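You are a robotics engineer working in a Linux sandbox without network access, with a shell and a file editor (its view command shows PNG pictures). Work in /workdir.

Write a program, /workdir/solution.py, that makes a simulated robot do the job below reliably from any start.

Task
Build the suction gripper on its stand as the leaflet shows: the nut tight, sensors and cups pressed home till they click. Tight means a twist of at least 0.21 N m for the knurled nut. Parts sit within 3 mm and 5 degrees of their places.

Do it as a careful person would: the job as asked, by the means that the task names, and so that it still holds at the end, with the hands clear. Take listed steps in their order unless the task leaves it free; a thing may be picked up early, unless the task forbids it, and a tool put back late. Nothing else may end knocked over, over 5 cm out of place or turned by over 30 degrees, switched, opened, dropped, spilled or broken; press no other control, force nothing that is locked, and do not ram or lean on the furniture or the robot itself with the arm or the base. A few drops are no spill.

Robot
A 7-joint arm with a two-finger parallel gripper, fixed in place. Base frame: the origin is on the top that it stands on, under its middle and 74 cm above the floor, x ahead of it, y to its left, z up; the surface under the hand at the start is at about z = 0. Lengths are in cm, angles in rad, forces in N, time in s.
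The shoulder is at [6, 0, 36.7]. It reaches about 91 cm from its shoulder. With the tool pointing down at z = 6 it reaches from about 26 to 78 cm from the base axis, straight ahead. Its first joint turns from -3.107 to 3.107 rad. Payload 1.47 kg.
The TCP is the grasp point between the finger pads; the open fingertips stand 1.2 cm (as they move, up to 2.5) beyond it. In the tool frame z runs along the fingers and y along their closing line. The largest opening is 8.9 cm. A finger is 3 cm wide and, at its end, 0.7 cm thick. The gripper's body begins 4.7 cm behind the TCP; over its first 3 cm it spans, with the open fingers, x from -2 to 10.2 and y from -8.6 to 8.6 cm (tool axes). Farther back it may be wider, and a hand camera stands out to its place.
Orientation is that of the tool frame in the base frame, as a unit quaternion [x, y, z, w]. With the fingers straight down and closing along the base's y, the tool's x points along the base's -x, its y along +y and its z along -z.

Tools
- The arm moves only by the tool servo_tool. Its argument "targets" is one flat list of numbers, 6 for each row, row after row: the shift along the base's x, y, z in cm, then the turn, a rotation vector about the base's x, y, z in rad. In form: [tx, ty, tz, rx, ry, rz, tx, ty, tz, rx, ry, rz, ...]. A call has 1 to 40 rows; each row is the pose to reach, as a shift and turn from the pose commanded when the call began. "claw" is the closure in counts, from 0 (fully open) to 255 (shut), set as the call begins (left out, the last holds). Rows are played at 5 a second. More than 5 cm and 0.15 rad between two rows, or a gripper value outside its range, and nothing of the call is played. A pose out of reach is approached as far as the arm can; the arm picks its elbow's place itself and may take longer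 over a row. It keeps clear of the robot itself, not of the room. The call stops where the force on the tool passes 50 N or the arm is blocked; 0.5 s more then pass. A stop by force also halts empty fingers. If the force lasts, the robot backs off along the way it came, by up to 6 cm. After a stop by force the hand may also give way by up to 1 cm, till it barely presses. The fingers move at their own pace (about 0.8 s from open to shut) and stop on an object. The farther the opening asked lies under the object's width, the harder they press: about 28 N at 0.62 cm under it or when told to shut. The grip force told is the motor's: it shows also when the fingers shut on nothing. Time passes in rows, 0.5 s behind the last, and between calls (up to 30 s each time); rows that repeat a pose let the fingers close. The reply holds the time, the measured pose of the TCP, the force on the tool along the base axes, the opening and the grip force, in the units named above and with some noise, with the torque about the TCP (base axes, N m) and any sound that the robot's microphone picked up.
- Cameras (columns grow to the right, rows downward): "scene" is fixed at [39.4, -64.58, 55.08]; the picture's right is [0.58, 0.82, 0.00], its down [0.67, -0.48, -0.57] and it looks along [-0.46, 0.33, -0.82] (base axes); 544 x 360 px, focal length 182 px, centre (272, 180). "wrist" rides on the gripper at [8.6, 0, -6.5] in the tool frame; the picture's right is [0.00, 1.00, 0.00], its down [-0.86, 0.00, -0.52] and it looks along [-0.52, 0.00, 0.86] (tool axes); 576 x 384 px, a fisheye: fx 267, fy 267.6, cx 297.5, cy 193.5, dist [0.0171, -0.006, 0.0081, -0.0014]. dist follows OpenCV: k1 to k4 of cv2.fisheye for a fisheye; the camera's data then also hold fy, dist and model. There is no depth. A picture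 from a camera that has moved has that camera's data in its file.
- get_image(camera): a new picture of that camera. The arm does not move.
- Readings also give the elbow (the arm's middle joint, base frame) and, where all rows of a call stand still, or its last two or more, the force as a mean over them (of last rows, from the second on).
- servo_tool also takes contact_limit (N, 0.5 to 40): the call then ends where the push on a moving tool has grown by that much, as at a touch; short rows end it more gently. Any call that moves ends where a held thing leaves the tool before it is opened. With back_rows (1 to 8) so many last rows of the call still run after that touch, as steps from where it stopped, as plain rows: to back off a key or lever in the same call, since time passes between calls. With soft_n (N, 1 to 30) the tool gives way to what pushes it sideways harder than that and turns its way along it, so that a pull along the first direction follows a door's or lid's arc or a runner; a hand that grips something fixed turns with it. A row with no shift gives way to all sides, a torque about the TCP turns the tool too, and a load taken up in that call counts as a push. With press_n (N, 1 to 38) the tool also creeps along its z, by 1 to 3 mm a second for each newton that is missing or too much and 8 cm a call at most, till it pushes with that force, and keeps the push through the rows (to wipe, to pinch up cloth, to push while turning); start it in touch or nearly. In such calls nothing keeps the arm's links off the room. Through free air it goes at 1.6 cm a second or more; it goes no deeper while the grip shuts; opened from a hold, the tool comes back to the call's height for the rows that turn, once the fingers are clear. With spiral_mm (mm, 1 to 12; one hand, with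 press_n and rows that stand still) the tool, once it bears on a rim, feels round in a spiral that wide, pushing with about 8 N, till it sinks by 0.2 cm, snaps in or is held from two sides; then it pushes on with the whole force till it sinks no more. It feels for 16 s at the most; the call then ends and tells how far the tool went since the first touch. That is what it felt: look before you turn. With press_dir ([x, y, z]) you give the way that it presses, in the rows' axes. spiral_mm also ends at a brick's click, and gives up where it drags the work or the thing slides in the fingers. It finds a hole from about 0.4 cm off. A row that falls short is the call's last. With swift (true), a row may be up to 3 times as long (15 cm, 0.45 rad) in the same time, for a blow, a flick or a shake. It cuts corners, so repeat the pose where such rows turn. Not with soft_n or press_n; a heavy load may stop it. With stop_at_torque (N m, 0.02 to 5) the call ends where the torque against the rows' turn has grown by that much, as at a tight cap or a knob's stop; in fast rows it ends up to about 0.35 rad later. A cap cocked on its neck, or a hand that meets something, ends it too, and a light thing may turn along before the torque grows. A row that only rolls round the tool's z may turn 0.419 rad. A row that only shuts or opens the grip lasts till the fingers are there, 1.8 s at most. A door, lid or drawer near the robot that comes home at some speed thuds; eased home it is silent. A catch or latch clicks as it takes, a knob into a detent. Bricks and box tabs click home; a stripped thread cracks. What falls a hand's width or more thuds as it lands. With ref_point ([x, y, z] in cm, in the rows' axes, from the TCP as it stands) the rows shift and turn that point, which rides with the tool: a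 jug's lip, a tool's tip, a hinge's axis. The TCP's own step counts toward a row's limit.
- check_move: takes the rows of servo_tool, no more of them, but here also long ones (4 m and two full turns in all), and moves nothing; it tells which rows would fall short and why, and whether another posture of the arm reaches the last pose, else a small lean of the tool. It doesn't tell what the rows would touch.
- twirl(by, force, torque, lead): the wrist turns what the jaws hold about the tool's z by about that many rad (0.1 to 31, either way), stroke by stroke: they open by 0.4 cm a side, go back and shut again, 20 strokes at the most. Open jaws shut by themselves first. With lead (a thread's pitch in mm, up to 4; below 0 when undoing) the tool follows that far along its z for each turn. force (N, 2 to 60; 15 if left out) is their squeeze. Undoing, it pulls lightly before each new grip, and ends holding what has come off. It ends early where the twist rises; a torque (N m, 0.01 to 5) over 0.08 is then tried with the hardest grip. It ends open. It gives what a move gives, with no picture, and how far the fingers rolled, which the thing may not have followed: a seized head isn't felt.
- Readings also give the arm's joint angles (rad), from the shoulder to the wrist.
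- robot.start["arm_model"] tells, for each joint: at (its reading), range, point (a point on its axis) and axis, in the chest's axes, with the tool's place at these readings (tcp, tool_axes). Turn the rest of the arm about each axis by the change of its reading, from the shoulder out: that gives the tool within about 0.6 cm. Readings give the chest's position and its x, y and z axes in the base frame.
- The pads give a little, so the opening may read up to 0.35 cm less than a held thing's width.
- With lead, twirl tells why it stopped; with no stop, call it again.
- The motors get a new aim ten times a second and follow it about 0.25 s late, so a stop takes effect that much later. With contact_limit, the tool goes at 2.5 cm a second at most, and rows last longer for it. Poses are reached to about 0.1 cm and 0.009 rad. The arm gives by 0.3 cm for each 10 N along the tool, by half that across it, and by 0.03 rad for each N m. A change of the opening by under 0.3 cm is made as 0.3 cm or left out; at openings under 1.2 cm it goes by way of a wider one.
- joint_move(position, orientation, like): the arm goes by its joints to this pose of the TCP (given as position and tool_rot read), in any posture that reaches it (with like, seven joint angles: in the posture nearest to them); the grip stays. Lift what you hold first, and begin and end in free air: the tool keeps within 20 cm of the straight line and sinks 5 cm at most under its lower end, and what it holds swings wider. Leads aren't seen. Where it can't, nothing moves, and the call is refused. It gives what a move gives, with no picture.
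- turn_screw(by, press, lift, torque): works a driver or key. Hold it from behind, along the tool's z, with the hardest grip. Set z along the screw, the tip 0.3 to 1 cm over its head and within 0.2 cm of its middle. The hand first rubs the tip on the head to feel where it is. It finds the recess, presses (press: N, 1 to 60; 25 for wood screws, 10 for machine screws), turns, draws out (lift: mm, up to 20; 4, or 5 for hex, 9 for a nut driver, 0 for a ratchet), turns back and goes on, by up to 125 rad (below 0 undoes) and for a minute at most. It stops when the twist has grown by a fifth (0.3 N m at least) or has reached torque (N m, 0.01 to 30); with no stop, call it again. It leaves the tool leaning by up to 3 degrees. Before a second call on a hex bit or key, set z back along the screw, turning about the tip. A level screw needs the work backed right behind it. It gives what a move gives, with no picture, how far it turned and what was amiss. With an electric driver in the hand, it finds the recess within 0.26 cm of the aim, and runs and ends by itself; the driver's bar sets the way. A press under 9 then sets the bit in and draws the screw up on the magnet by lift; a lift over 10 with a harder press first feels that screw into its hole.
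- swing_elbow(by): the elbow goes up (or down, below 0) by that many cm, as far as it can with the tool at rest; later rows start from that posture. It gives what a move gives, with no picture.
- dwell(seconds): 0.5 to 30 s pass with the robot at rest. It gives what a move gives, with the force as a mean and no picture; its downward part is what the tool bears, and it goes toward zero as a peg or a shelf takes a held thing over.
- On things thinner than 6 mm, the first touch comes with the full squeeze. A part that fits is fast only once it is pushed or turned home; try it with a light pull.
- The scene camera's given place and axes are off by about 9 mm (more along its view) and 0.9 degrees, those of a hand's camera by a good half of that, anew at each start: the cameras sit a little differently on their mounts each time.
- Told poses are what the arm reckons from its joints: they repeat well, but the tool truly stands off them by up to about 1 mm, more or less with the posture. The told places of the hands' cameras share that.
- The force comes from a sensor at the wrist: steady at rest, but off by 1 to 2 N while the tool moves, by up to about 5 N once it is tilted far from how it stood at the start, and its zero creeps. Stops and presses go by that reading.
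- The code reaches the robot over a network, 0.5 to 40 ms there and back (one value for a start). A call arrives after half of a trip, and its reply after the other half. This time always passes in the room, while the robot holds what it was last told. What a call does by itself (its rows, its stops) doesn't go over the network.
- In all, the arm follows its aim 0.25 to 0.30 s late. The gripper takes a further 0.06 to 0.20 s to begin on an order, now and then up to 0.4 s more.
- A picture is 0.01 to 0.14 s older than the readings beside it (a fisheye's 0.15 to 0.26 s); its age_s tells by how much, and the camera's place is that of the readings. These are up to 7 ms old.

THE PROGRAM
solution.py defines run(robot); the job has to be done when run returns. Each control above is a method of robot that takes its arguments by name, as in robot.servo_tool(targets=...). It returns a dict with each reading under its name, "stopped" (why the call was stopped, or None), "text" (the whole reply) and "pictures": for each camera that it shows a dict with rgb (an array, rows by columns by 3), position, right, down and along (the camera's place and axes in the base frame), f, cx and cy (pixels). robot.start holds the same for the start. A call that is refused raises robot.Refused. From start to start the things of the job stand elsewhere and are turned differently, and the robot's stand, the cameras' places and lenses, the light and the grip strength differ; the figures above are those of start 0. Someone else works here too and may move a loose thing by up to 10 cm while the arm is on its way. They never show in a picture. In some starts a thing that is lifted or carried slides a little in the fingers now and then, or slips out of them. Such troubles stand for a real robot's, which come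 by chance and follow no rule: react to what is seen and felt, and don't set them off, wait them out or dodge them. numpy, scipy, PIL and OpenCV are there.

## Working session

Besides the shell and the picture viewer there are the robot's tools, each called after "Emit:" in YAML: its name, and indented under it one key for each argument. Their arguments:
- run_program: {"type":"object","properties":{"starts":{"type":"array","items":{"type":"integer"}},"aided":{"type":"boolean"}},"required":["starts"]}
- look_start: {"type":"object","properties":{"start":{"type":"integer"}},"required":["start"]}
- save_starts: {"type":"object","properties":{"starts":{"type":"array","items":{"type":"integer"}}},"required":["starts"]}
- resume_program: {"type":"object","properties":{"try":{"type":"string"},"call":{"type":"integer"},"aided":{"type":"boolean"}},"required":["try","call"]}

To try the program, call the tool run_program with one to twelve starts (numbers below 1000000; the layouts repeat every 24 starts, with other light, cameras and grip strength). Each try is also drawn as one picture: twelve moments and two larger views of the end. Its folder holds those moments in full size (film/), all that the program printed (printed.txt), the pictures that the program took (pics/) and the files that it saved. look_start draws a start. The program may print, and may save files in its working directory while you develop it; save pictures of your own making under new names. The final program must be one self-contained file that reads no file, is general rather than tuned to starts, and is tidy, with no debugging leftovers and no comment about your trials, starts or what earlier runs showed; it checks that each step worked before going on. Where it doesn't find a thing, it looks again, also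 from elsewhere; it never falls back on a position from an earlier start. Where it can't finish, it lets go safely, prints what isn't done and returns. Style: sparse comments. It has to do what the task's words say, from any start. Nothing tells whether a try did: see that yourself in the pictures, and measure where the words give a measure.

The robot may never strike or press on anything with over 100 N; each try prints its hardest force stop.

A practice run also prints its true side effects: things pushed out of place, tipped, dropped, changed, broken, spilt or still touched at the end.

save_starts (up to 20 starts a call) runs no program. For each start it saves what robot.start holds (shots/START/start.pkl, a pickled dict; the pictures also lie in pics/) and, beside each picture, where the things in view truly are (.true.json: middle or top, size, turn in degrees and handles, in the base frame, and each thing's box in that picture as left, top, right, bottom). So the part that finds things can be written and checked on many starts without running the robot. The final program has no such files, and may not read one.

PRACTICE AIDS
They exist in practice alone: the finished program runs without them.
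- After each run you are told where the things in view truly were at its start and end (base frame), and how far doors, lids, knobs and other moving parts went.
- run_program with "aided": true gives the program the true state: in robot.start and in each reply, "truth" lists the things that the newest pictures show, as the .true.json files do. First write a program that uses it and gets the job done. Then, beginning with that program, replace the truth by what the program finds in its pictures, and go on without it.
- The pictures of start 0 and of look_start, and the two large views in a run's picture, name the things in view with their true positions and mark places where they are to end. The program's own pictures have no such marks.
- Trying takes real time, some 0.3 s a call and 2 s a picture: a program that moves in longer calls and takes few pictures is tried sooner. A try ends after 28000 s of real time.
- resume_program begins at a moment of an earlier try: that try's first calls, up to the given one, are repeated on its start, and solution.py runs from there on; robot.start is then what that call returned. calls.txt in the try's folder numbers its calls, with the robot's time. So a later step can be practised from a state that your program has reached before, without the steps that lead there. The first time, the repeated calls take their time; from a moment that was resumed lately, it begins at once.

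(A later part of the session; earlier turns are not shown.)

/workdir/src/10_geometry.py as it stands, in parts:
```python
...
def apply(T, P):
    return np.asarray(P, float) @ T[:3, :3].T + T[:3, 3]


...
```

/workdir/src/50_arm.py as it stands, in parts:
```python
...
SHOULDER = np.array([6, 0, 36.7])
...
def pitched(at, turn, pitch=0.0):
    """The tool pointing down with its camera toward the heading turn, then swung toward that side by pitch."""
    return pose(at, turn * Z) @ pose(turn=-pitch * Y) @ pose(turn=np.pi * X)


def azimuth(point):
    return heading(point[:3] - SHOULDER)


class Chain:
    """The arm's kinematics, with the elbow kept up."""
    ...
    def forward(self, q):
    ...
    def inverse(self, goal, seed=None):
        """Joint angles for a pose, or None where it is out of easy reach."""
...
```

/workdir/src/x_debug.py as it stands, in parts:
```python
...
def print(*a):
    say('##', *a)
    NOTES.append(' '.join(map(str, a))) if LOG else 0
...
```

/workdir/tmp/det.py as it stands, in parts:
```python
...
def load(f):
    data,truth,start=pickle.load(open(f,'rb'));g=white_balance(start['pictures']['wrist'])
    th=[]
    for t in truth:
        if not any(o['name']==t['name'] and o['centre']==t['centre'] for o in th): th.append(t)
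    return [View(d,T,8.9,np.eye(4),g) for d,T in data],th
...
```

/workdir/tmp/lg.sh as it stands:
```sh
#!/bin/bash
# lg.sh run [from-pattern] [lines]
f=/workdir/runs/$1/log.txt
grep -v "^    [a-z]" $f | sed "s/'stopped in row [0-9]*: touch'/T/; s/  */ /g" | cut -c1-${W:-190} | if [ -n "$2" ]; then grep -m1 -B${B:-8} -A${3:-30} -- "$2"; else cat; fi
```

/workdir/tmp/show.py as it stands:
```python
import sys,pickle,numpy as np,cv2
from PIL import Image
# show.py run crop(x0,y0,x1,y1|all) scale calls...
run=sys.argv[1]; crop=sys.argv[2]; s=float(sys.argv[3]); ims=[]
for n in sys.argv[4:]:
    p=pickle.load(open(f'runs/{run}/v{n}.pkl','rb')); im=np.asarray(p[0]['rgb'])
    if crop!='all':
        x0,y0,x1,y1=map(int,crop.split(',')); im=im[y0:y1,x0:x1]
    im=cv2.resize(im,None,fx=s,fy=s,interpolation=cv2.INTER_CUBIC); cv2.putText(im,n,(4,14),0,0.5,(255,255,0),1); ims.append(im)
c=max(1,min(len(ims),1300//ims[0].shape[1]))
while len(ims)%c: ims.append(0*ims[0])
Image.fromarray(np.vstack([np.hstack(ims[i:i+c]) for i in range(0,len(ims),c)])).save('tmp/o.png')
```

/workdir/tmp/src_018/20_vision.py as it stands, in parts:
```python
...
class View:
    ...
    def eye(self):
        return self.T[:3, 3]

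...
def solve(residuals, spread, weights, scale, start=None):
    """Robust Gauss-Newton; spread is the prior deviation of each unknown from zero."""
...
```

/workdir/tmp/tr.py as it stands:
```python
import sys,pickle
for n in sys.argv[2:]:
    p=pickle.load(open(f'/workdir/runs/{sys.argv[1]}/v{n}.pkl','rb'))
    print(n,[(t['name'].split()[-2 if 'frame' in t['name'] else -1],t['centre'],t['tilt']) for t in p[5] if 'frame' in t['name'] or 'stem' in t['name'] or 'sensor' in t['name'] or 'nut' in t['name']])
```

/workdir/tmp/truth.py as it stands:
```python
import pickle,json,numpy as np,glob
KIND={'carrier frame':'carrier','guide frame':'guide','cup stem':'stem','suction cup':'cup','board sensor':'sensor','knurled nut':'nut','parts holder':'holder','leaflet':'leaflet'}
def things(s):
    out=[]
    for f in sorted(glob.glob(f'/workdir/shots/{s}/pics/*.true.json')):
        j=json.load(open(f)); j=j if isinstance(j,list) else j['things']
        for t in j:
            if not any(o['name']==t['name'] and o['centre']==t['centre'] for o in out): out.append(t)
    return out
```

```bash
cd /workdir; W=170 tmp/lg.sh 019_start14 | head -120
```

```text
 refused [ 0.48 -0.31 0.06 2.94 -0.48 0.7 2.37] [-0.98 -1.23 0. 3.11 0. 1.25 0.61]
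 swing miss [ 0.64 -0.2 -0.66 -0.05 -0.66 0.24 0.59]
world@44 stand [31.59 1.91 0. ] yaw -89.9 tilt 0 mount [0.05 0.15 0.26] extent [-58. 60. -41. 37.] leaflet 0.90 lacking []
 take stem [38.06 5.25 -0. ] yaw 0.0 tilt 0 by [38.06 5.25 5.77] yaw 9.3 tilt 180 open 2.3 cost 0.00 legs 2 [ 29.61 -42.1 5.78] yaw -60.7 tilt 180
 seen@48 [38.03 5.27 -0.01] yaw 0.0 tilt 0 score 0.75 83 err [ 0. -0.1 -0.1] T0
 width 0.8 point [0.02 0.02 1.43]
 learn@52 [-0.05 0.09 -0. ] 0.64 23 err [-0. -0.1 -0.1] T1
 hold@57 w 0.8 firm [ 0.02 -0.01 0.02] [0. 0.1 0. ] 0.27 24 slid [-0.06 -0.02 0.19] [ 0. -0.3 0. ] 0.26 24 err [-0. -0. -0.1] T1 
 |59 80.8 [29.64, -42.09, 5.86] F [0.1, 0.1, 0.2] w 0.8 [T]
 |60 82.0 [29.64, -42.1, 5.86] F [0.1, 0.0, 0.3] w 0.8 [T]
 put down short 0.01
 put@63 [ 29.71 -42.1 -0. ] yaw -70.0 tilt 0 score 0.74 85 err [ 0.1 -0.1 -0.1] T0
 take stem [39.07 -3.84 -0.01] yaw 0.0 tilt 0 by [39.07 -3.84 5.77] yaw 38.4 tilt 180 open 2.3 cost 0.12 legs 2 [16.55 43.89 5.78] yaw 76.5 tilt 180
 seen@68 [39.06 -3.82 -0.01] yaw 0.0 tilt 0 score 0.74 83 err [ 0.1 -0.1 -0.1] T0
 width 0.8 point [-0.02 -0. 1.42]
 learn@72 [0.02 0.11 0. ] 0.66 24 err [ 0. -0.1 -0.1] T0
 hold@76 w 0.8 firm [-0.08 -0.02 -0.07] [ 0. -0.5 0. ] 0.90 24 slid [-0.02 -0.02 -0.17] [ 0. -0.6 0. ] 0.83 24 err [ 0.1 -0.1 0.1] T0 
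 |78 106.5 [16.53, 43.89, 5.79] F [0.3, 0.2, 0.0] w 0.8 [T]
 |79 107.4 [16.52, 43.89, 5.79] F [0.2, 0.0, 0.5] w 0.8 [T]
 put down short 0.04
 put@82 [16.59 43.85 -0. ] yaw 38.2 tilt 0 score 0.67 84 err [ 0.1 -0.1 -0.1] T0
 take cup [32.13 6.91 1. ] yaw 0.0 tilt 0 by [32.25 7.34 3.73] yaw 74.8 tilt 180 open 4.1 cost 1.06 legs 2 [ 20.76 -43.53 2.74] yaw -71.3 tilt 180
 swing miss [ 0.24 -0. -0.26 0. -0.04 -0. 0.01]
 doubt@86 0.51 97
 seen@92 [32.15 6.95 1. ] yaw 0.0 tilt 0 score 0.66 310 err [ 0.1 -0.1 -0. ] T0
 width 2.12 point [-0.49 -0.01 1.24]
 learn@98 [-0.13 0.03 -0.01] 0.15 31 err [-0.1 -0.1 -0.1] T5
 hold@103 w 2.12 firm [ 0.04 -0.01 0.11] [-0. 0. 0.] 0.54 47 slid [-0.03 -0.01 0.18] [ 0. -0.4 -0. ] 0.55 48 err [ 0.1 0.1 -0.2] T5 
 |105 148.9 [20.75, -43.5, 2.91] F [0.4, -0.1, 0.0] w 2.12 [T]
 put down short -0.08
 put@108 [ 20.55 -43.23 -0.01] yaw -146.0 tilt 0 score 0.89 107 err [ 0.2 -0. -0. ] T0
 take cup [33.78 -2.78 0.99] yaw 0.0 tilt 0 by [33.97 -3.19 3.72] yaw -65.7 tilt 180 open 4.1 cost 0.77 legs 2 [22.69 50.32 2.74] yaw 71.6 tilt 180
 seen@112 [33.78 -2.77 0.99] yaw 0.0 tilt 0 score 0.63 98 err [ 0.1 -0.1 -0. ] T0
 width 2.12 point [-0.43 0.04 1.08]
 learn@116 [-0.04 -0. -0. ] 0.03 30 err [-0. -0.1 -0.1] T4
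 hold@121 w 2.12 firm [-0.06 0. -0.13] [-0. -0.2 -0. ] 0.31 44 slid [ 0.02 0. -0.2 ] [ 0. -0. 0.] 0.33 41 err [ 0.1 -0. 0. ] T4 
 |123 174.6 [22.7, 50.45, 2.71] F [0.3, 0.0, 0.0] w 2.12 [T]
 |124 175.7 [22.69, 50.43, 2.7] F [0.4, -0.1, 0.3] w 2.12 [T]
 put down short 0.08
 put@127 [22.45 49.81 -0. ] yaw 137.0 tilt 0 score 0.87 110 err [ 0. -0.1 -0. ] T0
 take carrier [18.9 14.2 -0.04] yaw 8.4 tilt 0 by [24.95 10.86 2.57] yaw 98.4 tilt 180 open 3.9 cost 1.68 legs 4 [ 1.97 -41.11 2.61] yaw -88.0 tilt 180
 seen@131 [18.89 14.16 -0.05] yaw 8.5 tilt 0 score 0.68 186 err [ 0.1 -0.1 -0.1] T0 Y8.0
 width 2.4 point [ 0.03 -0. 1.89]
 hold@143 w 2.4 firm [-0.05 -0.15 0.08] [ 0.4 1.4 -0.5] 0.46 144 slid [-0.05 -0.15 -0.01] [ 0.1 -0. -0.5] 0.49 140 err [ 0.1 0.2 -0.1] T1 Y-178.0 
 |145 213.4 [1.82, -41.17, 2.72] F [0.4, 0.2, -2.4] w 2.4 [T]
 put down short -0.11
 put@148 [ 7.57 -45.45 -0.02] yaw -177.7 tilt 0 score 0.81 182 err [ 0.2 -0.1 -0. ] T0 Y-178.0
 take carrier [ 7.57 -45.45 -0.02] yaw -177.7 tilt 0 by [ 7.57 -45.45 2.52] yaw -177.7 tilt 180 open 5.1 cost 0.23 legs 2 False
 seen@152 [ 7.56 -45.51 -0.04] yaw -177.6 tilt 0 score 0.77 149 err [ 0.2 -0.1 -0. ] T0 Y-178.0
 width 3.6 point [ 0.05 -0.02 1.83]
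 hold@159 w 3.6 firm [-0.11 0.1 0.01] [-0.1 -0.1 -0. ] 0.82 105 slid [-0.11 0.1 0.01] [-0.1 -0.1 -0. ] 0.82 105 err [ 0. -0.2 0. ] T0 Y90.0 
 base moved [-0.02 0.03 -0. ] -0.03 score 0.75 55
 |162 240.4 [31.46, 2.03, 10.76] F [0.6, 0.0, -2.3] w 3.6 [T]
 |163 242.8 [31.43, 2.0, 9.06] F [1.1, -0.2, -2.5] w 3.6 [T]
 |164 244.1 [31.48, 1.98, 8.75] F [0.4, 0.2, -2.4] w 3.6 [T]
 sink short 0.02 off [ 0.02 -0.01]
 confirm carrier [-0. -0.02 -0.02] score 0.78 130
 mounted@167 [31.56 1.91 6.18] yaw -90.1 tilt 0 score 0.78 130 err [ 0.1 -0.2 -0. ] T0 Y90.0
 take stem [ 18.68 -25.1 0.03] yaw 0.0 tilt 0 by [ 18.68 -25.1 5.8 ] yaw -63.2 tilt 180 open 2.3 cost 0.00 legs 2 False
 seen@172 [ 18.64 -25.12 0.02] yaw 0.0 tilt 0 score 0.67 86 err [ 0.1 -0.1 -0. ] T0
 width 0.8 point [-0.02 0.01 1.3 ]
 learn@176 [ 0.01 -0.06 0. ] 0.61 21 err [ 0.1 -0.1 -0. ] T0
 hold@181 w 0.8 firm [-0. -0.02 0.02] [ 0. -0.1 -0. ] 0.85 21 slid [-0.11 -0.02 0.2 ] [ 0. -0.8 -0. ] 0.69 21 err [ 0.1 -0.1 -0. ] T1 
 base moved [ 0.02 0.09 -0.04] -0.02 score 0.89 128
 |184 269.9 [27.42, 7.52, 11.99] F [0.3, 0.0, 1.2] w 0.8 [T]
 |185 271.0 [27.37, 7.49, 11.99] F [0.5, -0.5, 1.8] w 0.8 [T]
 |186 272.1 [27.39, 7.5, 11.99] F [0.5, 0.0, 1.9] w 0.8 [T]
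 sink short 0.06 off [0.08 0.02]
 confirm stem [ 0.04 0.02 -0. ] score 0.86 71
 mounted@189 [27.43 7.53 6.2 ] yaw -90.2 tilt 0 score 0.86 71 err [ 0. -0.1 -0.2] T0
 take stem [ 43.93 -23.14 0.01] yaw 0.0 tilt 0 by [ 43.93 -23.14 5.78] yaw -31.4 tilt 180 open 2.3 cost 0.00 legs 2 False
 seen@193 [ 43.91 -23.14 0. ] yaw 0.0 tilt 0 score 0.72 86 err [ 0.1 -0. -0.1] T0
 width 0.8 point [-0.04 0.03 1.41]
 learn@197 [-0.01 0.05 0. ] 0.61 26 err [ 0.1 -0. -0.1] T0
 hold@202 w 0.8 firm [ 0.01 -0.04 -0.01] [ 0. 0.2 -0. ] 0.93 26 slid [ 0.11 -0.04 -0.15] [ 0. 0.5 -0. ] 0.82 26 err [ 0.1 -0.1 -0. ] T0 
 base moved [ 0. -0.09 0.02] -0.16 score 0.82 142
 |205 296.9 [35.9, 7.38, 12.07] F [-0.2, -0.3, 1.1] w 0.8 [T]
 |206 298.0 [35.91, 7.38, 12.06] F [-0.1, -0.3, 1.5] w 0.8 [T]
 sink short 0.04 off [0.06 0.03]
 confirm stem [ 0.09 0.06 -0.01] score 0.75 70
 mounted@209 [35.91 7.45 6.22] yaw -90.3 tilt 0 score 0.75 70 err [ 0.1 -0.1 -0.1] T0
 take stem [ 29.71 -42.1 -0. ] yaw -70.0 tilt 0 by [ 29.71 -42.1 5.77] yaw -60.6 tilt 180 open 2.3 cost 0.00 legs 2 False
 seen@213 [ 29.7 -42.07 -0. ] yaw -70.0 tilt 0 score 0.75 84 err [ 0.1 -0.1 -0.1] T0
 width 0.8 point [-0.01 -0.01 1.38]
 learn@217 [ 0.04 -0.03 0. ] 0.64 23 err [ 0.1 -0.1 -0.1] T0
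## the seat of the stem is out of reach; trying again
 hold@222 w 0.8 firm [-0.02 -0.01 -0.03] [ 0. -0.1 0. ] 0.96 23 slid [ 0.03 -0.01 -0.11] [ 0. -0.4 0. ] 0.91 23 err [ 0.2 -0.1 -0. ] T0 
 |224 319.9 [29.64, -42.14, 5.76] F [0.7, 0.5, 0.2] w 0.8 [T]
 |225 321.1 [29.55, -42.14, 5.78] F [0.8, 0.4, 0.7] w 0.8 [T]
 put down short 0.02
 put@228 [ 29.66 -42.1 -0. ] yaw -70.0 tilt 0 score 0.72 85 err [ 0.2 -0.1 -0.1] T0
 take stem [ 29.66 -42.1 -0. ] yaw -70.0 tilt 0 by [ 29.66 -42.1 5.77] yaw -60.7 tilt 180 open 2.3 cost 0.00 legs 2 False
 seen@232 [ 29.65 -42.1 -0. ] yaw -70.0 tilt 0 score 0.74 84 err [ 0.1 -0.1 -0.1] T0
 width 0.8 point [0.02 0.03 1.36]
 learn@236 [ 0.02 -0.06 0.01] 0.64 23 err [ 0.1 -0.1 -0.1] T0
## the seat of the stem is out of reach; trying again
 hold@241 w 0.8 firm [-0.02 -0. -0.03] [ 0. -0.1 -0. ] 0.92 22 slid [ 0.07 -0.01 -0.18] [0. 0.3 0. ] 0.79 22 err [ 0.1 -0.1 -0. ] T0 
 |243 341.3 [29.53, -42.13, 5.74] F [0.3, 0.5, 0.4] w 0.8 [T]
 |244 342.5 [29.53, -42.12, 5.74] F [0.4, 0.4, 0.4] w 0.8 [T]
 put down short -0.00
 put@247 [ 29.56 -42.1 -0. ] yaw -70.0 tilt 0 score 0.66 85 err [ 0.2 -0.1 -0.1] T0
 take stem [ 29.56 -42.1 -0. ] yaw -70.0 tilt 0 by [ 29.56 -42.1 5.77] yaw -60.8 tilt 180 open 2.3 cost 0.00 legs 2 False
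 seen@251 [ 29.53 -42.07 -0. ] yaw -70.0 tilt 0 score 0.74 84 err [ 0.1 -0.1 -0.1] T0
 width 0.8 point [-0.02 0. 1.36]
 learn@255 [ 0.03 -0.02 0.01] 0.66 23 err [ 0.1 -0.1 -0.1] T0
## the seat of the stem is out of reach; trying again
 hold@260 w 0.8 firm [-0.01 0.01 -0.02] [-0. -0. 0.] 0.94 23 slid [ 0.04 0. -0.12] [-0. -0.3 0. ] 0.85 23 err [ 0.1 -0.1 0. ] T0 
 |262 362.5 [29.59, -42.11, 5.77] F [0.6, 0.4, 0.5] w 0.8 [T]
 |263 363.7 [29.59, -42.11, 5.77] F [0.5, 0.2, 0.5] w 0.8 [T]
 put down short 0.02
 put@266 [ 29.61 -42.05 -0. ] yaw -69.9 tilt 0 score 0.71 85 err [ 0.1 -0. -0.1] T0
 take stem [ 29.61 -42.05 -0. ] yaw -69.9 tilt 0 by [ 29.61 -42.05 5.77] yaw -60.7 tilt 180 open 2.3 cost 0.00 legs 2 False
 seen@270 [ 29.62 -42.05 -0. ] yaw -69.9 tilt 0 score 0.73 84 err [ 0.1 -0.1 -0.1] T0
 width 0.8 point [-0.01 -0.02 1.45]
 learn@274 [-0.01 -0.02 0. ] 0.67 23 err [ 0.1 -0. -0.1] T0
## the seat of the stem is out of reach; trying again
 hold@279 w 0.8 firm [-0.01 0. -0. ] [ 0. -0.1 -0. ] 0.92 23 slid [-0.13 0. 0.18] [-0. -0.9 -0. ] 0.79 23 err [ 0.1 -0. -0.1] T0 
 |281 384.2 [29.56, -42.13, 5.84] F [0.6, 0.0, 0.8] w 0.8 [T]
 |282 385.1 [29.58, -42.11, 5.84] F [0.8, 0.5, 0.7] w 0.8 [T]
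 put down short -0.02
```

```bash
cd /workdir; export OMP_NUM_THREADS=1 OPENBLAS_NUM_THREADS=1; cat tmp/crops.py | head -30; cat tmp/t.py; python3 - <<'E'
import pickle,numpy as np
d=pickle.load(open('runs/019_start14/survey0.pkl','rb'))
s=d[2]
m=s['arm_model']
for k in m: print(k, np.round(m[k],3).tolist() if not isinstance(m[k],str) else m[k])
E
```

```text
from det import *
def V(run,n):
    p=pickle.load(open(f'/workdir/runs/{run}/v{n}.pkl','rb')); v=View(*p[:5]); v.n=n; v.truth=p[5]; return v
def allv(run,a=0,b=9999):
    ns=sorted(int(f.split('/v')[-1][:-4]) for f in glob.glob(f'/workdir/runs/{run}/v*.pkl'))
    return [V(run,n) for n in ns if a<=n<=b]
def crop(v,c,r=3.2,size=200,gain=1.3):
    c=np.asarray(c,float);q=v.project(c);s=size/2/(r*267/np.linalg.norm(c-v.eye))
    M=np.array([[s,0,size/2-s*q[0]],[0,s,size/2-s*q[1]]]);im=np.clip(cv2.warpAffine(v.rgb,M,(size,size),flags=cv2.INTER_CUBIC)*gain,0,255).astype(np.uint8)
    cv2.putText(im,f'{getattr(v,"n","")} d{np.linalg.norm(c-v.eye):.0f}',(3,12),0,.4,(255,255,0),1);return im
if __name__=='__main__':
    ims=[]
    for run,a,b,c,g in (('017_start6',0,55,(43.4,22.3,2.1),2),('017_start10',0,80,(57.6,-10.1,2.1),2),('017_start6',0,81,(65.7,22.9,2.4),1),('017_start4',248,300,(61.8,14.9,2.4),1)):
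        vs=allv(run,a,b);vs=nearest_views(vs,np.array(c),6);ims+=[crop(v,c,gain=g) for v in vs]
    mont(ims,6,'/workdir/tmp/o.png')
from det import *
for f in sys.argv[1:]:
    views,th=load(f);w=detect(views,th,False);start=pickle.load(open(f,'rb'))[2]
    pl=Planner(w,Chain(start))
    for p in w.loose:
        t=time.time();g=pl.direct(p);how='direct'
        if g is None: g=pl.aside(p);how='aside'
        print(p.kind,p.centre.round(1),round(np.degrees(tilt(p))),how,g and (round(g.cost,2),fmt(g.tool),g.opening,len(g.way),g.place is not None and fmt(g.place)),round(time.time()-t,1))
at [1.174, -0.652, -0.652, 2.319, -0.383, 1.383, -2.438]
range [[-3.054, 3.054], [-2.025, 2.059], [-3.054, 3.054], [-0.052, 3.159], [-3.054, 3.054], [-1.658, 3.107], [-3.054, 3.054]]
point [[6.0, 0.0, 0.0], [6.0, 0.0, 0.0], [-0.88, -16.4, 23.29], [3.34, -14.58, 25.82], [31.88, 5.86, 26.47], [31.88, 5.86, 26.47], [37.67, 10.78, 16.77]]
axis [[0.0, 0.0, 1.0], [-0.922, 0.387, 0.0], [-0.235, -0.56, 0.795], [-0.547, 0.752, 0.368], [0.749, 0.636, -0.187], [-0.647, 0.762, 0.001], [-0.001, 0.0, -1.0]]Traceback (most recent call last):
  File "<stdin>", line 5, in <module>
    return _wrapfunc(a, 'round', decimals=decimals, out=out)
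    return _wrapit(obj, method, *args, **kwds)
    result = getattr(arr, method)(*args, **kwds)
numpy._core._exceptions._UFuncOutputCastingError: Cannot cast ufunc 'multiply' output from dtype('float64') to dtype('bool') with casting rule 'same_kind'
```

```bash
cd /workdir/tmp; export OMP_NUM_THREADS=1 OPENBLAS_NUM_THREADS=1; cat det.py | head -30; cat > k1.py <<'E'
from det import *
start=pickle.load(open('/workdir/runs/019_start14/survey0.pkl','rb'))[2]
c=Chain(start)
def raw(goal,seed,free=[0,1,3,4,5,6]):
    q=np.array(seed,float)
    for _ in range(100):
        tool, points, axes = c.forward(q)
        error = np.r_[goal[:3, 3] - tool[:3, 3], 30 * cv2.Rodrigues(goal[:3, :3] @ tool[:3, :3].T)[0].ravel()]
        if np.linalg.norm(error) < 0.1: return q
        J = np.vstack([np.cross(axes, tool[:3, 3] - points).T, 30 * axes.T])[:, free]
        step = np.linalg.solve(J.T @ J + 2 * np.eye(J.shape[1]), J.T @ error)
        q[free] += step * min(1, 0.5 / abs(step).max())
for x in (24,25,26,27.3,28,30):
  for z in (6,12,14.5,18,22):
    T=pitched((x,-3.5,z),0);a=azimuth(T[:,3])
    q=raw(T,[a,.3,0,1.9,0,.9,0]);print(x,z,None if q is None else q.round(2),c.inverse(T) is not None, np.linalg.norm(apply(T,-24.7*Z)-SHOULDER).round(1))
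E
python3 k1.py; grep -n "take stem\|^##" ../runs/019_start14/log.txt | head -20; grep -n "position" ../runs/019_start14/calls.txt | head -3; sed -n 1,12p ../runs/019_start14/calls.txt | cut -c1-250
```

```text
from dev import *
from truth import KIND
NOLOG=1;_p=print;exec(open('/workdir/src/x_debug.py').read());print=_p
def load(f):
    data,truth,start=pickle.load(open(f,'rb'));g=white_balance(start['pictures']['wrist'])
    th=[]
    for t in truth:
        if not any(o['name']==t['name'] and o['centre']==t['centre'] for o in th): th.append(t)
    return [View(d,T,8.9,np.eye(4),g) for d,T in data],th
def detect(views,th,verbose=True):
    t0=time.time();w=World();w.stand=find_stand(views[:2]);mount=calibrate([w.stand],views,w.things,np.eye(4));w.find_bounds(views);w.find_frames(views);t1=time.time()
    sc=0;mount=calibrate([w.stand,w.holder]+w.loose,views,w.things,mount);t2=time.time()
    w.find_small(views);t3=time.time()
    print('mount',mount[:3,3].round(2),round(sc,2),'times',round(t1-t0,1),round(t2-t1,1),round(t3-t2,1),'leaf',round(w.leaflet.score,2),'holder',round(w.holder.score,2))
    used=set()
    for b in w.loose+[b for b in w.tried if b not in w.loose]:
        c=[(np.linalg.norm(b.centre-t['centre']),i) for i,t in enumerate(th) if KIND.get(t['name'])==b.kind];d,i=min(c) if c else (99,0)
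        ok=b in w.loose and d<.5 and abs(np.degrees(tilt(b))-th[i]['tilt'])<20
        if b in w.loose: used.add(i)
        if verbose or (b in w.loose)!=(d<.5) or (b in w.loose and (not ok or b.score<.6)): print('  ','*' if b in w.loose else ' ',b.kind,b.centre.round(1),'tilt',round(np.degrees(tilt(b))),'score',round(b.score,2),b.seen,'peak',round(getattr(b,'peak',0),2),'err',round(d,2),th[i]['tilt'] if d<2 else '')
    for i,t in enumerate(th):
        if i not in used and KIND.get(t['name']) in COUNTS: print('   MISSED',t['name'],t['centre'],t['tilt'])
    L=[t for t in th if t['name']=='leaflet']
    if L: print('   leaflet',apply(inv(w.leaflet.T),L[0]['centre']).round(1),round(np.degrees(heading(w.leaflet.T[:3,0]))-L[0]['yaw'],1))
    return w
if __name__=='__main__':
    for f in sys.argv[2:]:
        print(f);detect(*load(f),verbose=sys.argv[1]=='v')
24 6 [-0.19  0.06  0.    3.2   0.   -0.12 -0.19] False 19.3
24 12 [-0.19 -0.54  0.    3.25  0.    0.43 -0.19] False 18.3
24 14.5 [-0.19 -0.76  0.    3.24  0.    0.65 -0.19] False 18.5
24 18 [-0.19 -0.96  0.    3.2   0.    0.9  -0.19] False 19.3
24 22 [-0.19 -1.08  0.    3.12  0.    1.1  -0.19] True 20.9
25 6 [-0.18  0.07  0.    3.17  0.   -0.1  -0.18] False 20.2
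25 12 [-0.18 -0.48  0.    3.22  0.    0.4  -0.18] False 19.3
25 14.5 [-0.18 -0.67  0.    3.21  0.    0.61 -0.18] False 19.5
25 18 [-0.18 -0.87  0.    3.17  0.    0.85 -0.18] False 20.2
25 22 [-0.18 -1.    0.    3.09  0.    1.05 -0.18] True 21.8
26 6 [-0.17  0.09  0.    3.14  0.   -0.08 -0.17] False 21.2
26 12 [-0.17 -0.42  0.    3.18  0.    0.38 -0.17] False 20.3
26 14.5 [-0.17 -0.6   0.    3.18  0.    0.57 -0.17] False 20.5
26 18 [-0.17 -0.8   0.    3.14  0.    0.8  -0.17] False 21.2
26 22 [-0.17 -0.94  0.    3.07  0.    1.01 -0.17] True 22.6
27.3 6 [-0.16  0.1   0.    3.1   0.   -0.06 -0.16] True 22.4
27.3 12 [-0.16 -0.36  0.    3.14  0.    0.36 -0.16] False 21.6
27.3 14.5 [-0.16 -0.52  0.    3.13  0.    0.53 -0.16] False 21.7
27.3 18 [-0.16 -0.71  0.    3.1   0.    0.75 -0.16] True 22.4
27.3 22 [-0.16 -0.85  0.    3.03  0.    0.96 -0.16] True 23.8
28 6 [-0.16  0.11  0.    3.08  0.   -0.05 -0.16] True 23.1
28 12 [-0.16 -0.33  0.    3.12  0.    0.35 -0.16] True 22.3
28 14.5 [-0.16 -0.49  0.    3.11  0.    0.52 -0.16] True 22.4
28 18 [-0.16 -0.67  0.    3.08  0.    0.73 -0.16] True 23.1
28 22 [-0.16 -0.81  0.    3.01  0.    0.94 -0.16] True 24.4
30 6 [-0.14  0.14  0.    3.01  0.   -0.01 -0.15] True 25.0
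30 12 [-0.14 -0.25  0.    3.05  0.    0.34 -0.14] True 24.3
30 14.5 [-0.14 -0.39  0.    3.04  0.    0.49 -0.14] True 24.4
30 18 [-0.14 -0.55  0.    3.01  0.    0.68 -0.14] True 25.0
30 22 [-0.14 -0.69  0.    2.96  0.    0.88 -0.14] True 26.2
18: take stem [38.06  5.25 -0.  ] yaw 0.0 tilt 0 by [38.06  5.25  5.77] yaw 9.3 tilt 180 open 2.3 cost 0.00 legs 2 [ 29.61 -42.1    5.78] yaw -60.7 tilt 180
27: take stem [39.07 -3.84 -0.01] yaw 0.0 tilt 0 by [39.07 -3.84  5.77] yaw 38.4 tilt 180 open 2.3 cost 0.12 legs 2 [16.55 43.89  5.78] yaw 76.5 tilt 180
73: take stem [ 18.68 -25.1    0.03] yaw 0.0 tilt 0 by [ 18.68 -25.1    5.8 ] yaw -63.2 tilt 180 open 2.3 cost 0.00 legs 2 False
85: take stem [ 43.93 -23.14   0.01] yaw 0.0 tilt 0 by [ 43.93 -23.14   5.78] yaw -31.4 tilt 180 open 2.3 cost 0.00 legs 2 False
96: take stem [ 29.71 -42.1   -0.  ] yaw -70.0 tilt 0 by [ 29.71 -42.1    5.77] yaw -60.6 tilt 180 open 2.3 cost 0.00 legs 2 False
100:## the seat of the stem is out of reach; trying again
106: take stem [ 29.66 -42.1   -0.  ] yaw -70.0 tilt 0 by [ 29.66 -42.1    5.77] yaw -60.7 tilt 180 open 2.3 cost 0.00 legs 2 False
110:## the seat of the stem is out of reach; trying again
116: take stem [ 29.56 -42.1   -0.  ] yaw -70.0 tilt 0 by [ 29.56 -42.1    5.77] yaw -60.8 tilt 180 open 2.3 cost 0.00 legs 2 False
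120:## the seat of the stem is out of reach; trying again
126: take stem [ 29.61 -42.05  -0.  ] yaw -69.9 tilt 0 by [ 29.61 -42.05   5.77] yaw -60.7 tilt 180 open 2.3 cost 0.00 legs 2 False
130:## the seat of the stem is out of reach; trying again
136: take stem [ 29.6  -42.09  -0.  ] yaw -69.8 tilt 0 by [ 29.6  -42.09   5.77] yaw -60.7 tilt 180 open 2.3 cost 0.00 legs 2 False
140:## the seat of the stem is out of reach; trying again
146: take stem [ 29.61 -42.15  -0.  ] yaw -69.8 tilt 0 by [ 29.61 -42.15   5.77] yaw -60.7 tilt 180 open 2.3 cost 0.00 legs 2 False
150:## the seat of the stem is out of reach; trying again
156: take stem [ 29.69 -42.07  -0.  ] yaw -69.8 tilt 0 by [ 29.69 -42.07   5.77] yaw -60.6 tilt 180 open 2.3 cost 0.00 legs 2 False
160:## the seat of the stem is out of reach; trying again
166: take stem [ 29.62 -42.08  -0.  ] yaw -70.3 tilt 0 by [ 29.62 -42.08   5.77] yaw -60.7 tilt 180 open 2.3 cost 0.00 legs 2 False
170:## the seat of the stem is out of reach; trying again
1 0.0 s get_image
2 4.2 s joint_move
3 5.3 s servo_tool
4 5.3 s get_image
5 9.5 s joint_move
6 10.7 s servo_tool
7 10.7 s get_image
8 12.3 s joint_move
9 13.4 s servo_tool
10 13.4 s get_image
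11 16.1 s joint_move
12 17.3 s servo_tool
```

```bash
cd /workdir; W=175 tmp/lg.sh 019_start12 | grep -v "learn@\|width\|\[T\]$" | head -150
```

```text
 refused [-1.09 -0.06 0.04 1.99 0. 1.21 2.09] [-1.01 -0.79 0. 2.74 -0. 0.84 0. ]
 swing miss [ 0.24 -0.01 -0.22 -0.02 -0.23 0.03 0.18]
 refused [ 0.13 -0.68 0. 2.9 0. 0.92 -0.01] [-1.03 -0.97 0. 3.03 -0. 1.08 0.63]
 swing miss [ 0.16 -0.02 -0.18 -0. -0.17 0.01 0.14]
world@46 stand [ 26.63 -32.94 -0.02] yaw -89.9 tilt 0 mount [ 0. 0.65 -0.36] extent [-58. 60. -41. 37.] leaflet 0.95 lacking []
 take cup [ 27.21 -37.99 0.94] yaw 0.0 tilt 0 by [ 27.32 -38.43 3.68] yaw -75.8 tilt 180 open 4.1 cost 0.84 legs 2 [ 9.68 -54.4 2.74] yaw -86.1 tilt 180
 doubt@50 0.55 96
 seen@56 [ 27.22 -38.03 0.95] yaw 0.0 tilt 0 score 0.54 326 err [ 0.1 0.1 -0.1] T0
 hold@66 w 2.09 firm [-0.03 -0.01 -0.08] [ 0. -0.1 -0. ] 0.17 45 slid [ 0.03 -0.01 -0.2 ] [0. 0.1 0. ] 0.23 42 err [-0.2 0. -0.1] T6 
 put down short -0.01
 put@72 [ 9.97 -53.97 -0.01] yaw -10.1 tilt 0 score 0.88 107 err [ 0.1 0. -0. ] T0
 take cup [ 21.09 -38.11 0.75] yaw 173.9 tilt 77 by [ 18.16 -37.8 2.7 ] yaw -6.1 tilt 123 open 4.1 cost 3.87 legs 2 [ 1.54 -52.18 3.32] yaw -94.9 tilt 161
 seen@77 [ 21.12 -38.09 0.75] yaw 174.2 tilt 77 score 0.93 110 err [ 0.2 0.1 -0.1] T77
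 refused [-1.84 0.67 -0.06 2.17 -1.94 -1.12 0.32] [-1.66 0.59 0. 1.57 -0. 1.32 0. ]
 swing miss [-0.31 0.04 0.39 -0. -0.21 0.02 0.14]
 hold@100 w 2.16 firm [-0.08 -0.01 -0.08] [ 0. -0.1 -0. ] 0.90 53 slid [-0.05 -0.01 -0.13] [ 0. 0.5 -0. ] 0.90 53 err [-0. 0.1 -0.1] T3 
 put down short -0.04
 put@106 [ 1.65 -51.04 -0.01] yaw 85.4 tilt 0 score 0.86 110 err [ 0.1 0.1 -0. ] T0
 take carrier [ 32.28 -14.2 -0.05] yaw -77.1 tilt 0 by [ 32.28 -14.2 2.5 ] yaw -77.1 tilt 180 open 5.1 cost 0.13 legs 2 False
 seen@111 [ 32.26 -14.15 -0.07] yaw -77.0 tilt 0 score 0.78 148 err [ 0.2 0.2 -0.1] T0 Y103.0
 hold@119 w 3.61 firm [ 0.08 -0.11 -0.04] [-0. -0.1 -0.1] 0.83 106 slid [ 0.08 -0.11 -0.04] [-0. -0.1 -0.1] 0.83 106 err [ 0.1 0.1 -0.1] T0 Y90.0 
 base moved [-0.04 -0.03 0. ] 0.10 score 0.71 64
 sink short -0.01 off [-0.01 0. ]
 confirm carrier [ 0. 0.02 -0.04] score 0.78 130
 mounted@125 [ 26.6 -32.95 6.15] yaw -89.7 tilt 0 score 0.78 130 err [ 0.1 0.1 -0.1] T0 Y90.0
 take stem [ 17.62 -30.68 -0.02] yaw 0.0 tilt 0 by [ 17.62 -30.68 5.76] yaw -69.3 tilt 180 open 2.3 cost 0.00 legs 2 False
 seen@130 [ 17.63 -30.67 -0.02] yaw 0.0 tilt 0 score 0.75 83 err [ 0.1 0. -0.1] T0
 hold@138 w 0.79 firm [-0.05 0.01 -0.03] [-0. -0.3 -0. ] 0.11 21 slid [-0.04 0.02 0.73] [-0. -0.2 -0. ] 0.46 21 err [0.2 0.3 1.5] T7 
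 base moved [ 0.02 0.01 -0. ] -1.01 score 0.67 128
 sink short 0.62 off [-0.14 0.02]
 |144 213.3 [22.29, -27.47, 12.49] F [1.6, 1.9, 5.6] w 0.79 ['the tool went since the first touch: [0.02, -0.15, -0.04]']
 hold@148 w 0.79 firm [ 0.14 -0. 0.09] [0. 0.8 0. ] 0.13 21 slid [-0.12 -0. 0.71] [ 0. -0.8 -0. ] 0.60 21 err [ 0.1 0.2 -0.4] T10 SLID
 base moved [ 0.01 -0.01 -0.01] 0.71 score 0.73 127
 sink short -0.04 off [-0.01 -0.07]
 |152 222.6 [22.33, -27.43, 12.57] F [0.7, 0.4, 0.5] w 2.35 ['heard: thud']
 confirm stem [-0.01 0.09 0. ] score 0.26 74
 mounted@154 [ 22.43 -27.35 6.21] yaw -90.0 tilt 0 score 0.26 74 err [ 0.9 -4.3 8.6] T97
 confirm stem [-0.01 0.1 0. ] score 0.16 148
 mounted@157 [ 22.43 -27.35 6.21] yaw -90.0 tilt 0 score 0.16 148 err [ 0.9 -4.2 8.6] T97
 confirm stem [-0.01 0.1 0. ] score 0.14 215
 mounted@160 [ 22.43 -27.34 6.21] yaw -90.0 tilt 0 score 0.14 215 err [ 0.9 -4.2 8.6] T97
## the stem is not in its seat; trying again
world@171 stand [ 26.6 -32.97 -0.02] yaw -89.8 tilt 0 mount [ 0. 0.65 -0.36] extent [-58. 60. -41. 37.] leaflet 0.95 lacking []
 take stem [ 19.03 -43.43 -0.01] yaw 0.0 tilt 0 by [ 19.03 -43.43 5.76] yaw -73.3 tilt 180 open 2.3 cost 0.00 legs 2 False
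 seen@175 [ 19.04 -43.43 -0.01] yaw 0.0 tilt 0 score 0.69 84 err [ 0.1 0.1 -0.1] T0
 hold@184 w 0.79 firm [-0.06 0.03 -0.06] [ 0. -0.2 0. ] 0.75 25 slid [ 0.04 0.02 -0.23] [-0. 0.3 0. ] 0.57 25 err [ 0.1 -0. 0. ] T0 
 base moved [ 0.02 -0. -0.01] -0.01 score 0.75 125
 sink short 0.07 off [-0.02 -0.03]
 confirm stem [ 0.01 0.01 -0. ] score 0.69 70
 mounted@192 [ 22.47 -27.43 6.19] yaw -90.0 tilt 0 score 0.69 70 err [ 0.1 0.1 -0.2] T0
 take stem [ 40.82 -58.4 -0.03] yaw 0.0 tilt 0 by [ 40.82 -58.4 5.75] yaw -59.2 tilt 180 open 2.3 cost 0.00 legs 2 False
 seen@196 [ 40.77 -58.4 -0.03] yaw 0.0 tilt 0 score 0.72 85 err [ 0.1 -0. -0.1] T0
 hold@204 w 0.79 firm [-0.07 -0.01 -0.04] [ 0. -0.4 -0. ] 0.81 22 slid [ 0.03 -0.01 -0.22] [ 0. 0.1 -0. ] 0.64 22 err [ 0.1 0. -0. ] T0 
 base moved [-0.01 0. 0. ] -0.05 score 0.78 114
 sink short 0.07 off [0.04 0. ]
 confirm stem [ 0.06 0.03 -0. ] score 0.79 70
 mounted@212 [ 30.91 -27.42 6.2 ] yaw -90.1 tilt 0 score 0.79 70 err [ 0.1 0.1 -0.2] T0
 take stem [ 21.44 -19.93 0.8 ] yaw 161.6 tilt 91 by [ 21.77 -24.25 2.92] yaw -85.6 tilt 163 open 2.3 cost 9.95 legs 4 [ -7.69 -47.12 2.94] yaw -106.2 tilt 163
 seen@216 [ 21.44 -19.64 0.8 ] yaw 162.4 tilt 91 score 0.52 45 err [0.2 0.3 0. ] T97
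 hold@229 w 0.79 firm [ 0.03 -0. 0.11] [0. 0.4 0. ] 0.58 8 slid [-0.07 -0. 0.19] [ 0. -0.3 0. ] 0.62 8 err [ 0. 0.2 -0. ] T97 
 put down short -0.08
 doubt@235 0.41 89
 put@241 [ -6.37 -43.13 0.95] yaw 68.9 tilt 95 score 0.41 266 err [ 0. 0.1 -0. ] T97
 take stem [ -6.37 -43.13 0.95] yaw 68.9 tilt 95 by [ -8.03 -47.43 3.02] yaw -111.1 tilt 146 open 2.3 cost 3.55 legs 2 [ -6.67 -43.6 4.41] yaw -106.2 tilt 119
 doubt@245 0.41 88
 seen@251 [ -6.42 -43.08 0.96] yaw 69.4 tilt 95 score 0.40 265 err [-0. 0.1 -0. ] T97
 hold@262 w 0.79 firm [ 0.03 -0.01 0.06] [0. 0.5 0. ] 0.58 24 slid [-0.16 0.01 0.21] [0. 0.6 0. ] 0.61 24 err [0.1 0. 0. ] T1 
 put down short -0.02
 put@268 [ -7.3 -45.92 -0. ] yaw -106.7 tilt 0 score 0.75 78 err [ 0.1 -0. -0.1] T0
 take stem [ -7.3 -45.92 -0. ] yaw -106.7 tilt 0 by [ -7.3 -45.92 5.78] yaw -106.2 tilt 180 open 2.3 cost 0.00 legs 2 False
 seen@273 [ -7.28 -45.9 -0. ] yaw -106.7 tilt 0 score 0.72 85 err [ 0.1 -0. -0.1] T0
 hold@281 w 0.79 firm [ 0. -0.02 0. ] [ 0. -0. -0.] 0.84 22 slid [-0.1 -0.01 0.16] [ 0. -0.5 -0. ] 0.75 22 err [0.1 0.1 0. ] T0 
 base moved [-0.01 0.02 0.02] -0.24 score 0.86 103
 sink short 0.05 off [ 0.01 -0.05]
 confirm stem [ 0.08 -0.05 -0.01] score 0.62 70
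 mounted@289 [ 22.48 -38.45 6.22] yaw -90.3 tilt 0 score 0.62 70 err [ 0.2 0.1 -0.1] T0
 take stem [ 44.42 -68.63 -0.05] yaw 0.0 tilt 0 by [ 44.15 -68.17 5.62] yaw -60.8 tilt 157 open 2.3 cost 0.68 legs 2 [ -7.21 -45.45 5.67] yaw -106.2 tilt 157
 seen@293 [ 44.38 -68.67 -0.05] yaw 0.0 tilt 0 score 0.78 78 err [ 0.1 0. -0.1] T0
 hold@301 w 0.79 firm [-0.08 -0. -0.09] [-0. -0.5 -0. ] 0.52 6 slid [ 0.04 0. -0.26] [ 0. -0.7 0. ] 0.50 6 err [-0. -0. 0.] T0 
 put down short 0.04
 put@307 [ -7.24 -45.86 -0. ] yaw -45.4 tilt 0 score 0.68 78 err [ 0.2 0. -0.1] T0
 take stem [ -7.24 -45.86 -0. ] yaw -45.4 tilt 0 by [ -7.24 -45.86 5.78] yaw -106.1 tilt 180 open 2.3 cost 0.00 legs 2 False
 seen@311 [ -7.23 -45.86 -0. ] yaw -45.4 tilt 0 score 0.65 85 err [ 0.2 0. -0.1] T0
 hold@319 w 0.79 firm [ 0.02 -0.03 0.01] [0. 0.1 0. ] 0.77 22 slid [-0.09 -0.03 0.19] [ 0. -0.5 0. ] 0.68 22 err [ 0.1 0.1 -0. ] T0 
 base moved [ 0.05 -0.02 0. ] 0.47 score 0.87 82
 sink short 0.04 off [ 0.04 -0.02]
 confirm stem [ 0.05 -0.01 -0.01] score 0.74 70
 mounted@325 [ 30.94 -38.45 6.22] yaw -89.8 tilt 0 score 0.74 70 err [ 0.1 0.1 -0.1] T0
 take guide [23.76 5.61 0.01] yaw -62.0 tilt 0 by [24.89 12.44 2.62] yaw 28.0 tilt 180 open 3.9 cost 1.01 legs 2 [ -7.07 -53.88 2.61] yaw -140.3 tilt 180
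 seen@329 [23.83 5.66 -0. ] yaw -62.1 tilt 0 score 0.85 198 err [0.1 0.1 0. ] T0 Y-62.0
 |335 486.6 [-7.1, -53.92, 14.71] F [0.1, -0.2, -1.0] w 2.4 ['heard: thud']
 hold@337 w 2.4 firm [-0.33 -0.03 0. ] [ 0.1 -0.1 0.2] 0.82 126 slid [-0.32 -0.03 -0. ] [ 0.1 -0.1 0.2] 0.82 126 err [0.1 0.1 0. ] T0 Y130.0 
 put down short -0.07
 put@343 [ -7.38 -47. -0.01] yaw 129.8 tilt 0 score 0.87 192 err [0.1 0.1 0. ] T0 Y130.0
 take guide [ -7.38 -47. -0.01] yaw 129.8 tilt 0 by [ -7.38 -47. 2.54] yaw -50.2 tilt 180 open 5.1 cost 0.15 legs 2 False
 seen@347 [ -7.41 -46.98 -0.03] yaw 129.8 tilt 0 score 0.93 175 err [ 0.1 0.1 -0. ] T0 Y130.0
 swing miss [-0.19 0. 0.19 -0.01 0.01 0.01 -0.02]
 hold@355 w 3.61 firm [-0.11 -0.1 -0. ] [-0. -0. -0.3] 0.77 128 slid [-0.11 -0.1 -0. ] [-0. -0. -0.3] 0.78 128 err [0.2 0.1 0. ] T0 Y90.0 
 base moved [-0.04 0.04 -0.01] 0.83 score 0.87 39
 sink short 0.05 off [-0.04 0.03]
 confirm guide [-0.03 0.02 -0.01] score 0.85 140
 mounted@361 [ 26.61 -32.88 8.54] yaw -89.1 tilt 0 score 0.85 140 err [ 0.1 0.1 -0. ] T0 Y91.0
 take nut [ 13.35 -45.19 -0.02] yaw 0.0 tilt 0 by [ 13.35 -45.19 2.76] yaw -80.8 tilt 180 open 4.2 cost 0.00 legs 2 False
 seen@366 [ 13.33 -45.26 -0.02] yaw 0.0 tilt 0 score 0.69 64 err [ 0.1 0. -0.1] T0
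## the way to the nut is blocked; trying again
world@380 stand [ 26.6 -32.97 -0.02] yaw -89.8 tilt 0 mount [ 0. 0.65 -0.36] extent [-58. 60. -41. 37.] leaflet 0.95 lacking []
 take nut [ 13.34 -45.23 -0.02] yaw 0.0 tilt 0 by [ 13.34 -45.23 2.76] yaw -80.8 tilt 180 open 4.2 cost 0.00 legs 2 False
 seen@384 [ 13.33 -45.23 -0.02] yaw 0.0 tilt 0 score 0.69 64 err [ 0.1 0.1 -0.1] T0
## the way to the nut is blocked; trying again
world@398 stand [ 26.6 -32.97 -0.02] yaw -89.8 tilt 0 mount [ 0. 0.65 -0.36] extent [-58. 60. -41. 37.] leaflet 0.95 lacking []
 take nut [ 13.34 -45.22 -0.02] yaw 0.0 tilt 0 by [ 13.34 -45.22 2.76] yaw -80.8 tilt 180 open 4.2 cost 0.00 legs 2 False
 seen@402 [ 13.34 -45.25 -0.02] yaw 0.0 tilt 0 score 0.69 64 err [ 0.1 0.1 -0.1] T0
## the way to the nut is blocked; trying again
world@416 stand [ 26.6 -32.97 -0.02] yaw -89.8 tilt 0 mount [ 0. 0.65 -0.36] extent [-58. 60. -41. 37.] leaflet 0.95 lacking []
 take nut [ 13.33 -45.22 -0.02] yaw 0.0 tilt 0 by [ 13.33 -45.22 2.76] yaw -80.8 tilt 180 open 4.2 cost 0.00 legs 2 False
 seen@420 [ 13.34 -45.24 -0.02] yaw 0.0 tilt 0 score 0.69 64 err [ 0.1 0.1 -0.1] T0
## the way to the nut is blocked; trying again
world@434 stand [ 26.6 -32.97 -0.02] yaw -89.8 tilt 0 mount [ 0. 0.65 -0.36] extent [-58. 60. -41. 37.] leaflet 0.95 lacking []
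 take nut [ 13.35 -45.24 -0.02] yaw 0.0 tilt 0 by [ 13.35 -45.24 2.77] yaw -80.8 tilt 180 open 4.2 cost 0.00 legs 2 False
 seen@438 [ 13.35 -45.26 -0.02] yaw 0.0 tilt 0 score 0.71 64 err [ 0.2 0. -0.1] T0
## the way to the nut is blocked; trying again
world@452 stand [ 26.6 -32.97 -0.02] yaw -89.8 tilt 0 mount [ 0. 0.65 -0.36] extent [-58. 60. -41. 37.] leaflet 0.95 lacking []
 take nut [ 13.33 -45.23 -0.01] yaw 0.0 tilt 0 by [ 13.33 -45.23 2.77] yaw -80.8 tilt 180 open 4.2 cost 0.00 legs 2 False
 seen@456 [ 13.32 -45.22 -0.01] yaw 0.0 tilt 0 score 0.68 64 err [ 0.1 0.1 -0. ] T0
 hold@466 w 2.64 firm [-0.08 0.04 -0.08] [0. 0.3 0. ] 0.83 38 slid [-0.16 0.04 -0. ] [-0. -0. 0.] 0.88 38 err [ 0.1 -0. 0.1] T0 
 base moved [-0.01 0.01 0. ] 0.04 score 0.76 112
 sink short 0.87 off [ 0.01 -0.14]
 |474 738.7 [26.53, -32.97, 12.76] F [-0.5, -0.4, 1.0] w 4.07 ['fingers rolled: 17.977', 'strokes: 7']
 |475 799.1 [26.5, -32.95, 12.37] F [-0.2, -0.3, 1.2] w 4.07 ['fingers rolled: 16.406', 'strokes: 6']
 |476 842.5 [26.53, -32.97, 12.29] F [-0.4, 0.1, 1.1] w 4.07 ['fingers rolled: 3.718', 'strokes: 5', 'stopped: the twist at the wrist rose to the torque asked for']
 |477 854.2 [26.57, -32.99, 12.27] F [-0.4, 0.0, 0.6] w 4.07 ['fingers rolled: 0.017', 'strokes: 2', 'stopped: the twist at the wrist rose to the torque asked for']
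 tight at 0.10
 confirm nut [ 0.03 -0.1 -0. ] score 0.81 64
 mounted@479 [ 26.64 -32.97 9.34] yaw -89.1 tilt 0 score 0.81 64 err [ 0.1 0. -0. ] T0
 take sensor [ 38.8 -35.68 -0.05] yaw 0.0 tilt 0 by [ 38.8 -35.68 4.55] yaw -107.4 tilt 180 open 2.9 cost 0.16 legs 2 False
 seen@484 [ 38.84 -35.7 -0.05] yaw 0.0 tilt 0 score 0.74 84 err [ 0.1 0.1 -0.1] T0
 hold@493 w 1.41 firm [-0.04 -0. 0. ] [-0. -0.3 -0. ] 0.89 33 slid [ 0.03 -0. -0.09] [-0. -0.6 -0. ] 0.79 33 err [ 0. 0. -0.1] T1 
 base moved [ 0.01 -0.03 0.02] -0.09 score 0.88 114
 sink short 1.03 off [0.01 0. ]
 |499 883.2 [26.45, -27.27, 13.19] F [-0.7, 0.3, 1.9] w 1.41 ['the tool went since the first touch: [-0.06, 0.04, -0.89]', 'stopped in row 3: it sank and bears again, or is he
 sink short 0.13 off [-0.04 0. ]
 |505 889.3 [26.43, -27.3, 13.04] F [-5.3, 5.0, 17.9] w 1.41 ['heard: snap']
 press True [-5.3 5. 17.9] 13.04
 confirm sensor [ 0. 0.01 -0.01] score 0.83 66
 mounted@509 [ 26.54 -27.39 8.38] yaw -89.2 tilt 0 score 0.83 66 err [ 0.1 0.1 -0.1] T0
 take sensor [ -0.26 -59.93 -0.03] yaw 0.0 tilt 0 by [ -0.26 -59.93 4.57] yaw -96.0 tilt 180 open 2.9 cost 0.00 legs 2 False
 seen@513 [ -0.25 -59.96 -0.03] yaw 0.0 tilt 0 score 0.78 85 err [ 0.1 0. -0.1] T0
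 hold@521 w 1.36 firm [-0.03 -0.02 -0.02] [-0. -0.1 0. ] 0.70 33 slid [ 0.04 -0.02 -0.12] [-0. -0.4 0. ] 0.67 33 err [0.1 0.1 0. ] T1 
 base moved [ 0.01 0.04 -0. ] 0.03 score 0.88 63
 sink short 1.00 off [-0.03 -0.03]
```

```bash
cd /workdir; W=200 tmp/lg.sh 019_start12 "seen@130" 16 | tail -17; ls runs/019_start12/v13*.pkl runs/019_start12/v14*.pkl; python3 tmp/show.py 019_start12 200,140,400,384 2 134 138 148; python3 tmp/tr.py 019_start12 134 138 148
```

```text
 seen@130 [ 17.63 -30.67 -0.02] yaw 0.0 tilt 0 score 0.75 83 err [ 0.1 0. -0.1] T0
 width 0.79 point [ 0.06 -0. 1.36]
 learn@134 [ 0.01 -0.08 0. ] 0.67 21 err [ 0.1 0. -0.1] T1
 hold@138 w 0.79 firm [-0.05 0.01 -0.03] [-0. -0.3 -0. ] 0.11 21 slid [-0.04 0.02 0.73] [-0. -0.2 -0. ] 0.46 21 err [0.2 0.3 1.5] T7 
 base moved [ 0.02 0.01 -0. ] -1.01 score 0.67 128
 |141 193.8 [22.28, -27.3, 12.68] F [0.5, 0.7, 0.5] w 0.79 [T]
 |142 194.9 [22.32, -27.39, 12.61] F [0.8, -0.2, 1.3] w 0.79 [T]
 |143 196.1 [22.28, -27.3, 12.56] F [0.3, 0.5, 1.9] w 0.79 [T]
 sink short 0.62 off [-0.14 0.02]
 |144 213.3 [22.29, -27.47, 12.49] F [1.6, 1.9, 5.6] w 0.79 ['the tool went since the first touch: [0.02, -0.15, -0.04]']
 hold@148 w 0.79 firm [ 0.14 -0. 0.09] [0. 0.8 0. ] 0.13 21 slid [-0.12 -0. 0.71] [ 0. -0.8 -0. ] 0.60 21 err [ 0.1 0.2 -0.4] T10 SLID
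 base moved [ 0.01 -0.01 -0.01] 0.71 score 0.73 127
 |151 221.4 [22.36, -27.47, 12.61] F [0.5, 0.2, 1.8] w 0.79 [T]
 sink short -0.04 off [-0.01 -0.07]
 |152 222.6 [22.33, -27.43, 12.57] F [0.7, 0.4, 0.5] w 2.35 ['heard: thud']
 confirm stem [-0.01 0.09 0. ] score 0.26 74
 mounted@154 [ 22.43 -27.35 6.21] yaw -90.0 tilt 0 score 0.26 74 err [ 0.9 -4.3 8.6] T97
runs/019_start12/v130.pkl
runs/019_start12/v134.pkl
runs/019_start12/v138.pkl
runs/019_start12/v14.pkl
runs/019_start12/v148.pkl
134 [('carrier', [26.5, -33.0, 7.4], 0), ('guide', [23.7, 5.6, 0.5], 0), ('stem', [17.6, -30.7, 3.2], 1), ('stem', [18.9, -43.5, 3.2], 0), ('stem', [44.3, -68.7, 3.2], 0), ('stem', [40.7, -58.4, 3.2], 0), ('sensor', [38.7, -35.8, 2.0], 0), ('sensor', [-0.4, -60.0, 2.0], 0), ('nut', [13.2, -45.3, 0.8], 0)]
138 [('carrier', [26.5, -33.0, 7.4], 0), ('guide', [23.7, 5.6, 0.5], 0), ('stem', [22.2, -27.7, 10.4], 7), ('stem', [18.9, -43.5, 3.2], 0), ('stem', [44.3, -68.7, 3.2], 0), ('stem', [40.7, -58.4, 3.2], 0), ('sensor', [38.7, -35.8, 2.0], 0), ('sensor', [-0.4, -60.0, 2.0], 0), ('nut', [13.2, -45.3, 0.8], 0)]
148 [('carrier', [26.6, -33.0, 7.4], 0), ('guide', [23.7, 5.6, 0.5], 0), ('stem', [22.4, -27.6, 12.2], 10), ('stem', [18.9, -43.5, 3.2], 0), ('stem', [44.3, -68.7, 3.2], 0), ('stem', [40.7, -58.4, 3.2], 0), ('sensor', [38.7, -35.8, 2.0], 0), ('sensor', [-0.4, -60.0, 2.0], 0), ('nut', [13.2, -45.3, 0.8], 0)]
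```

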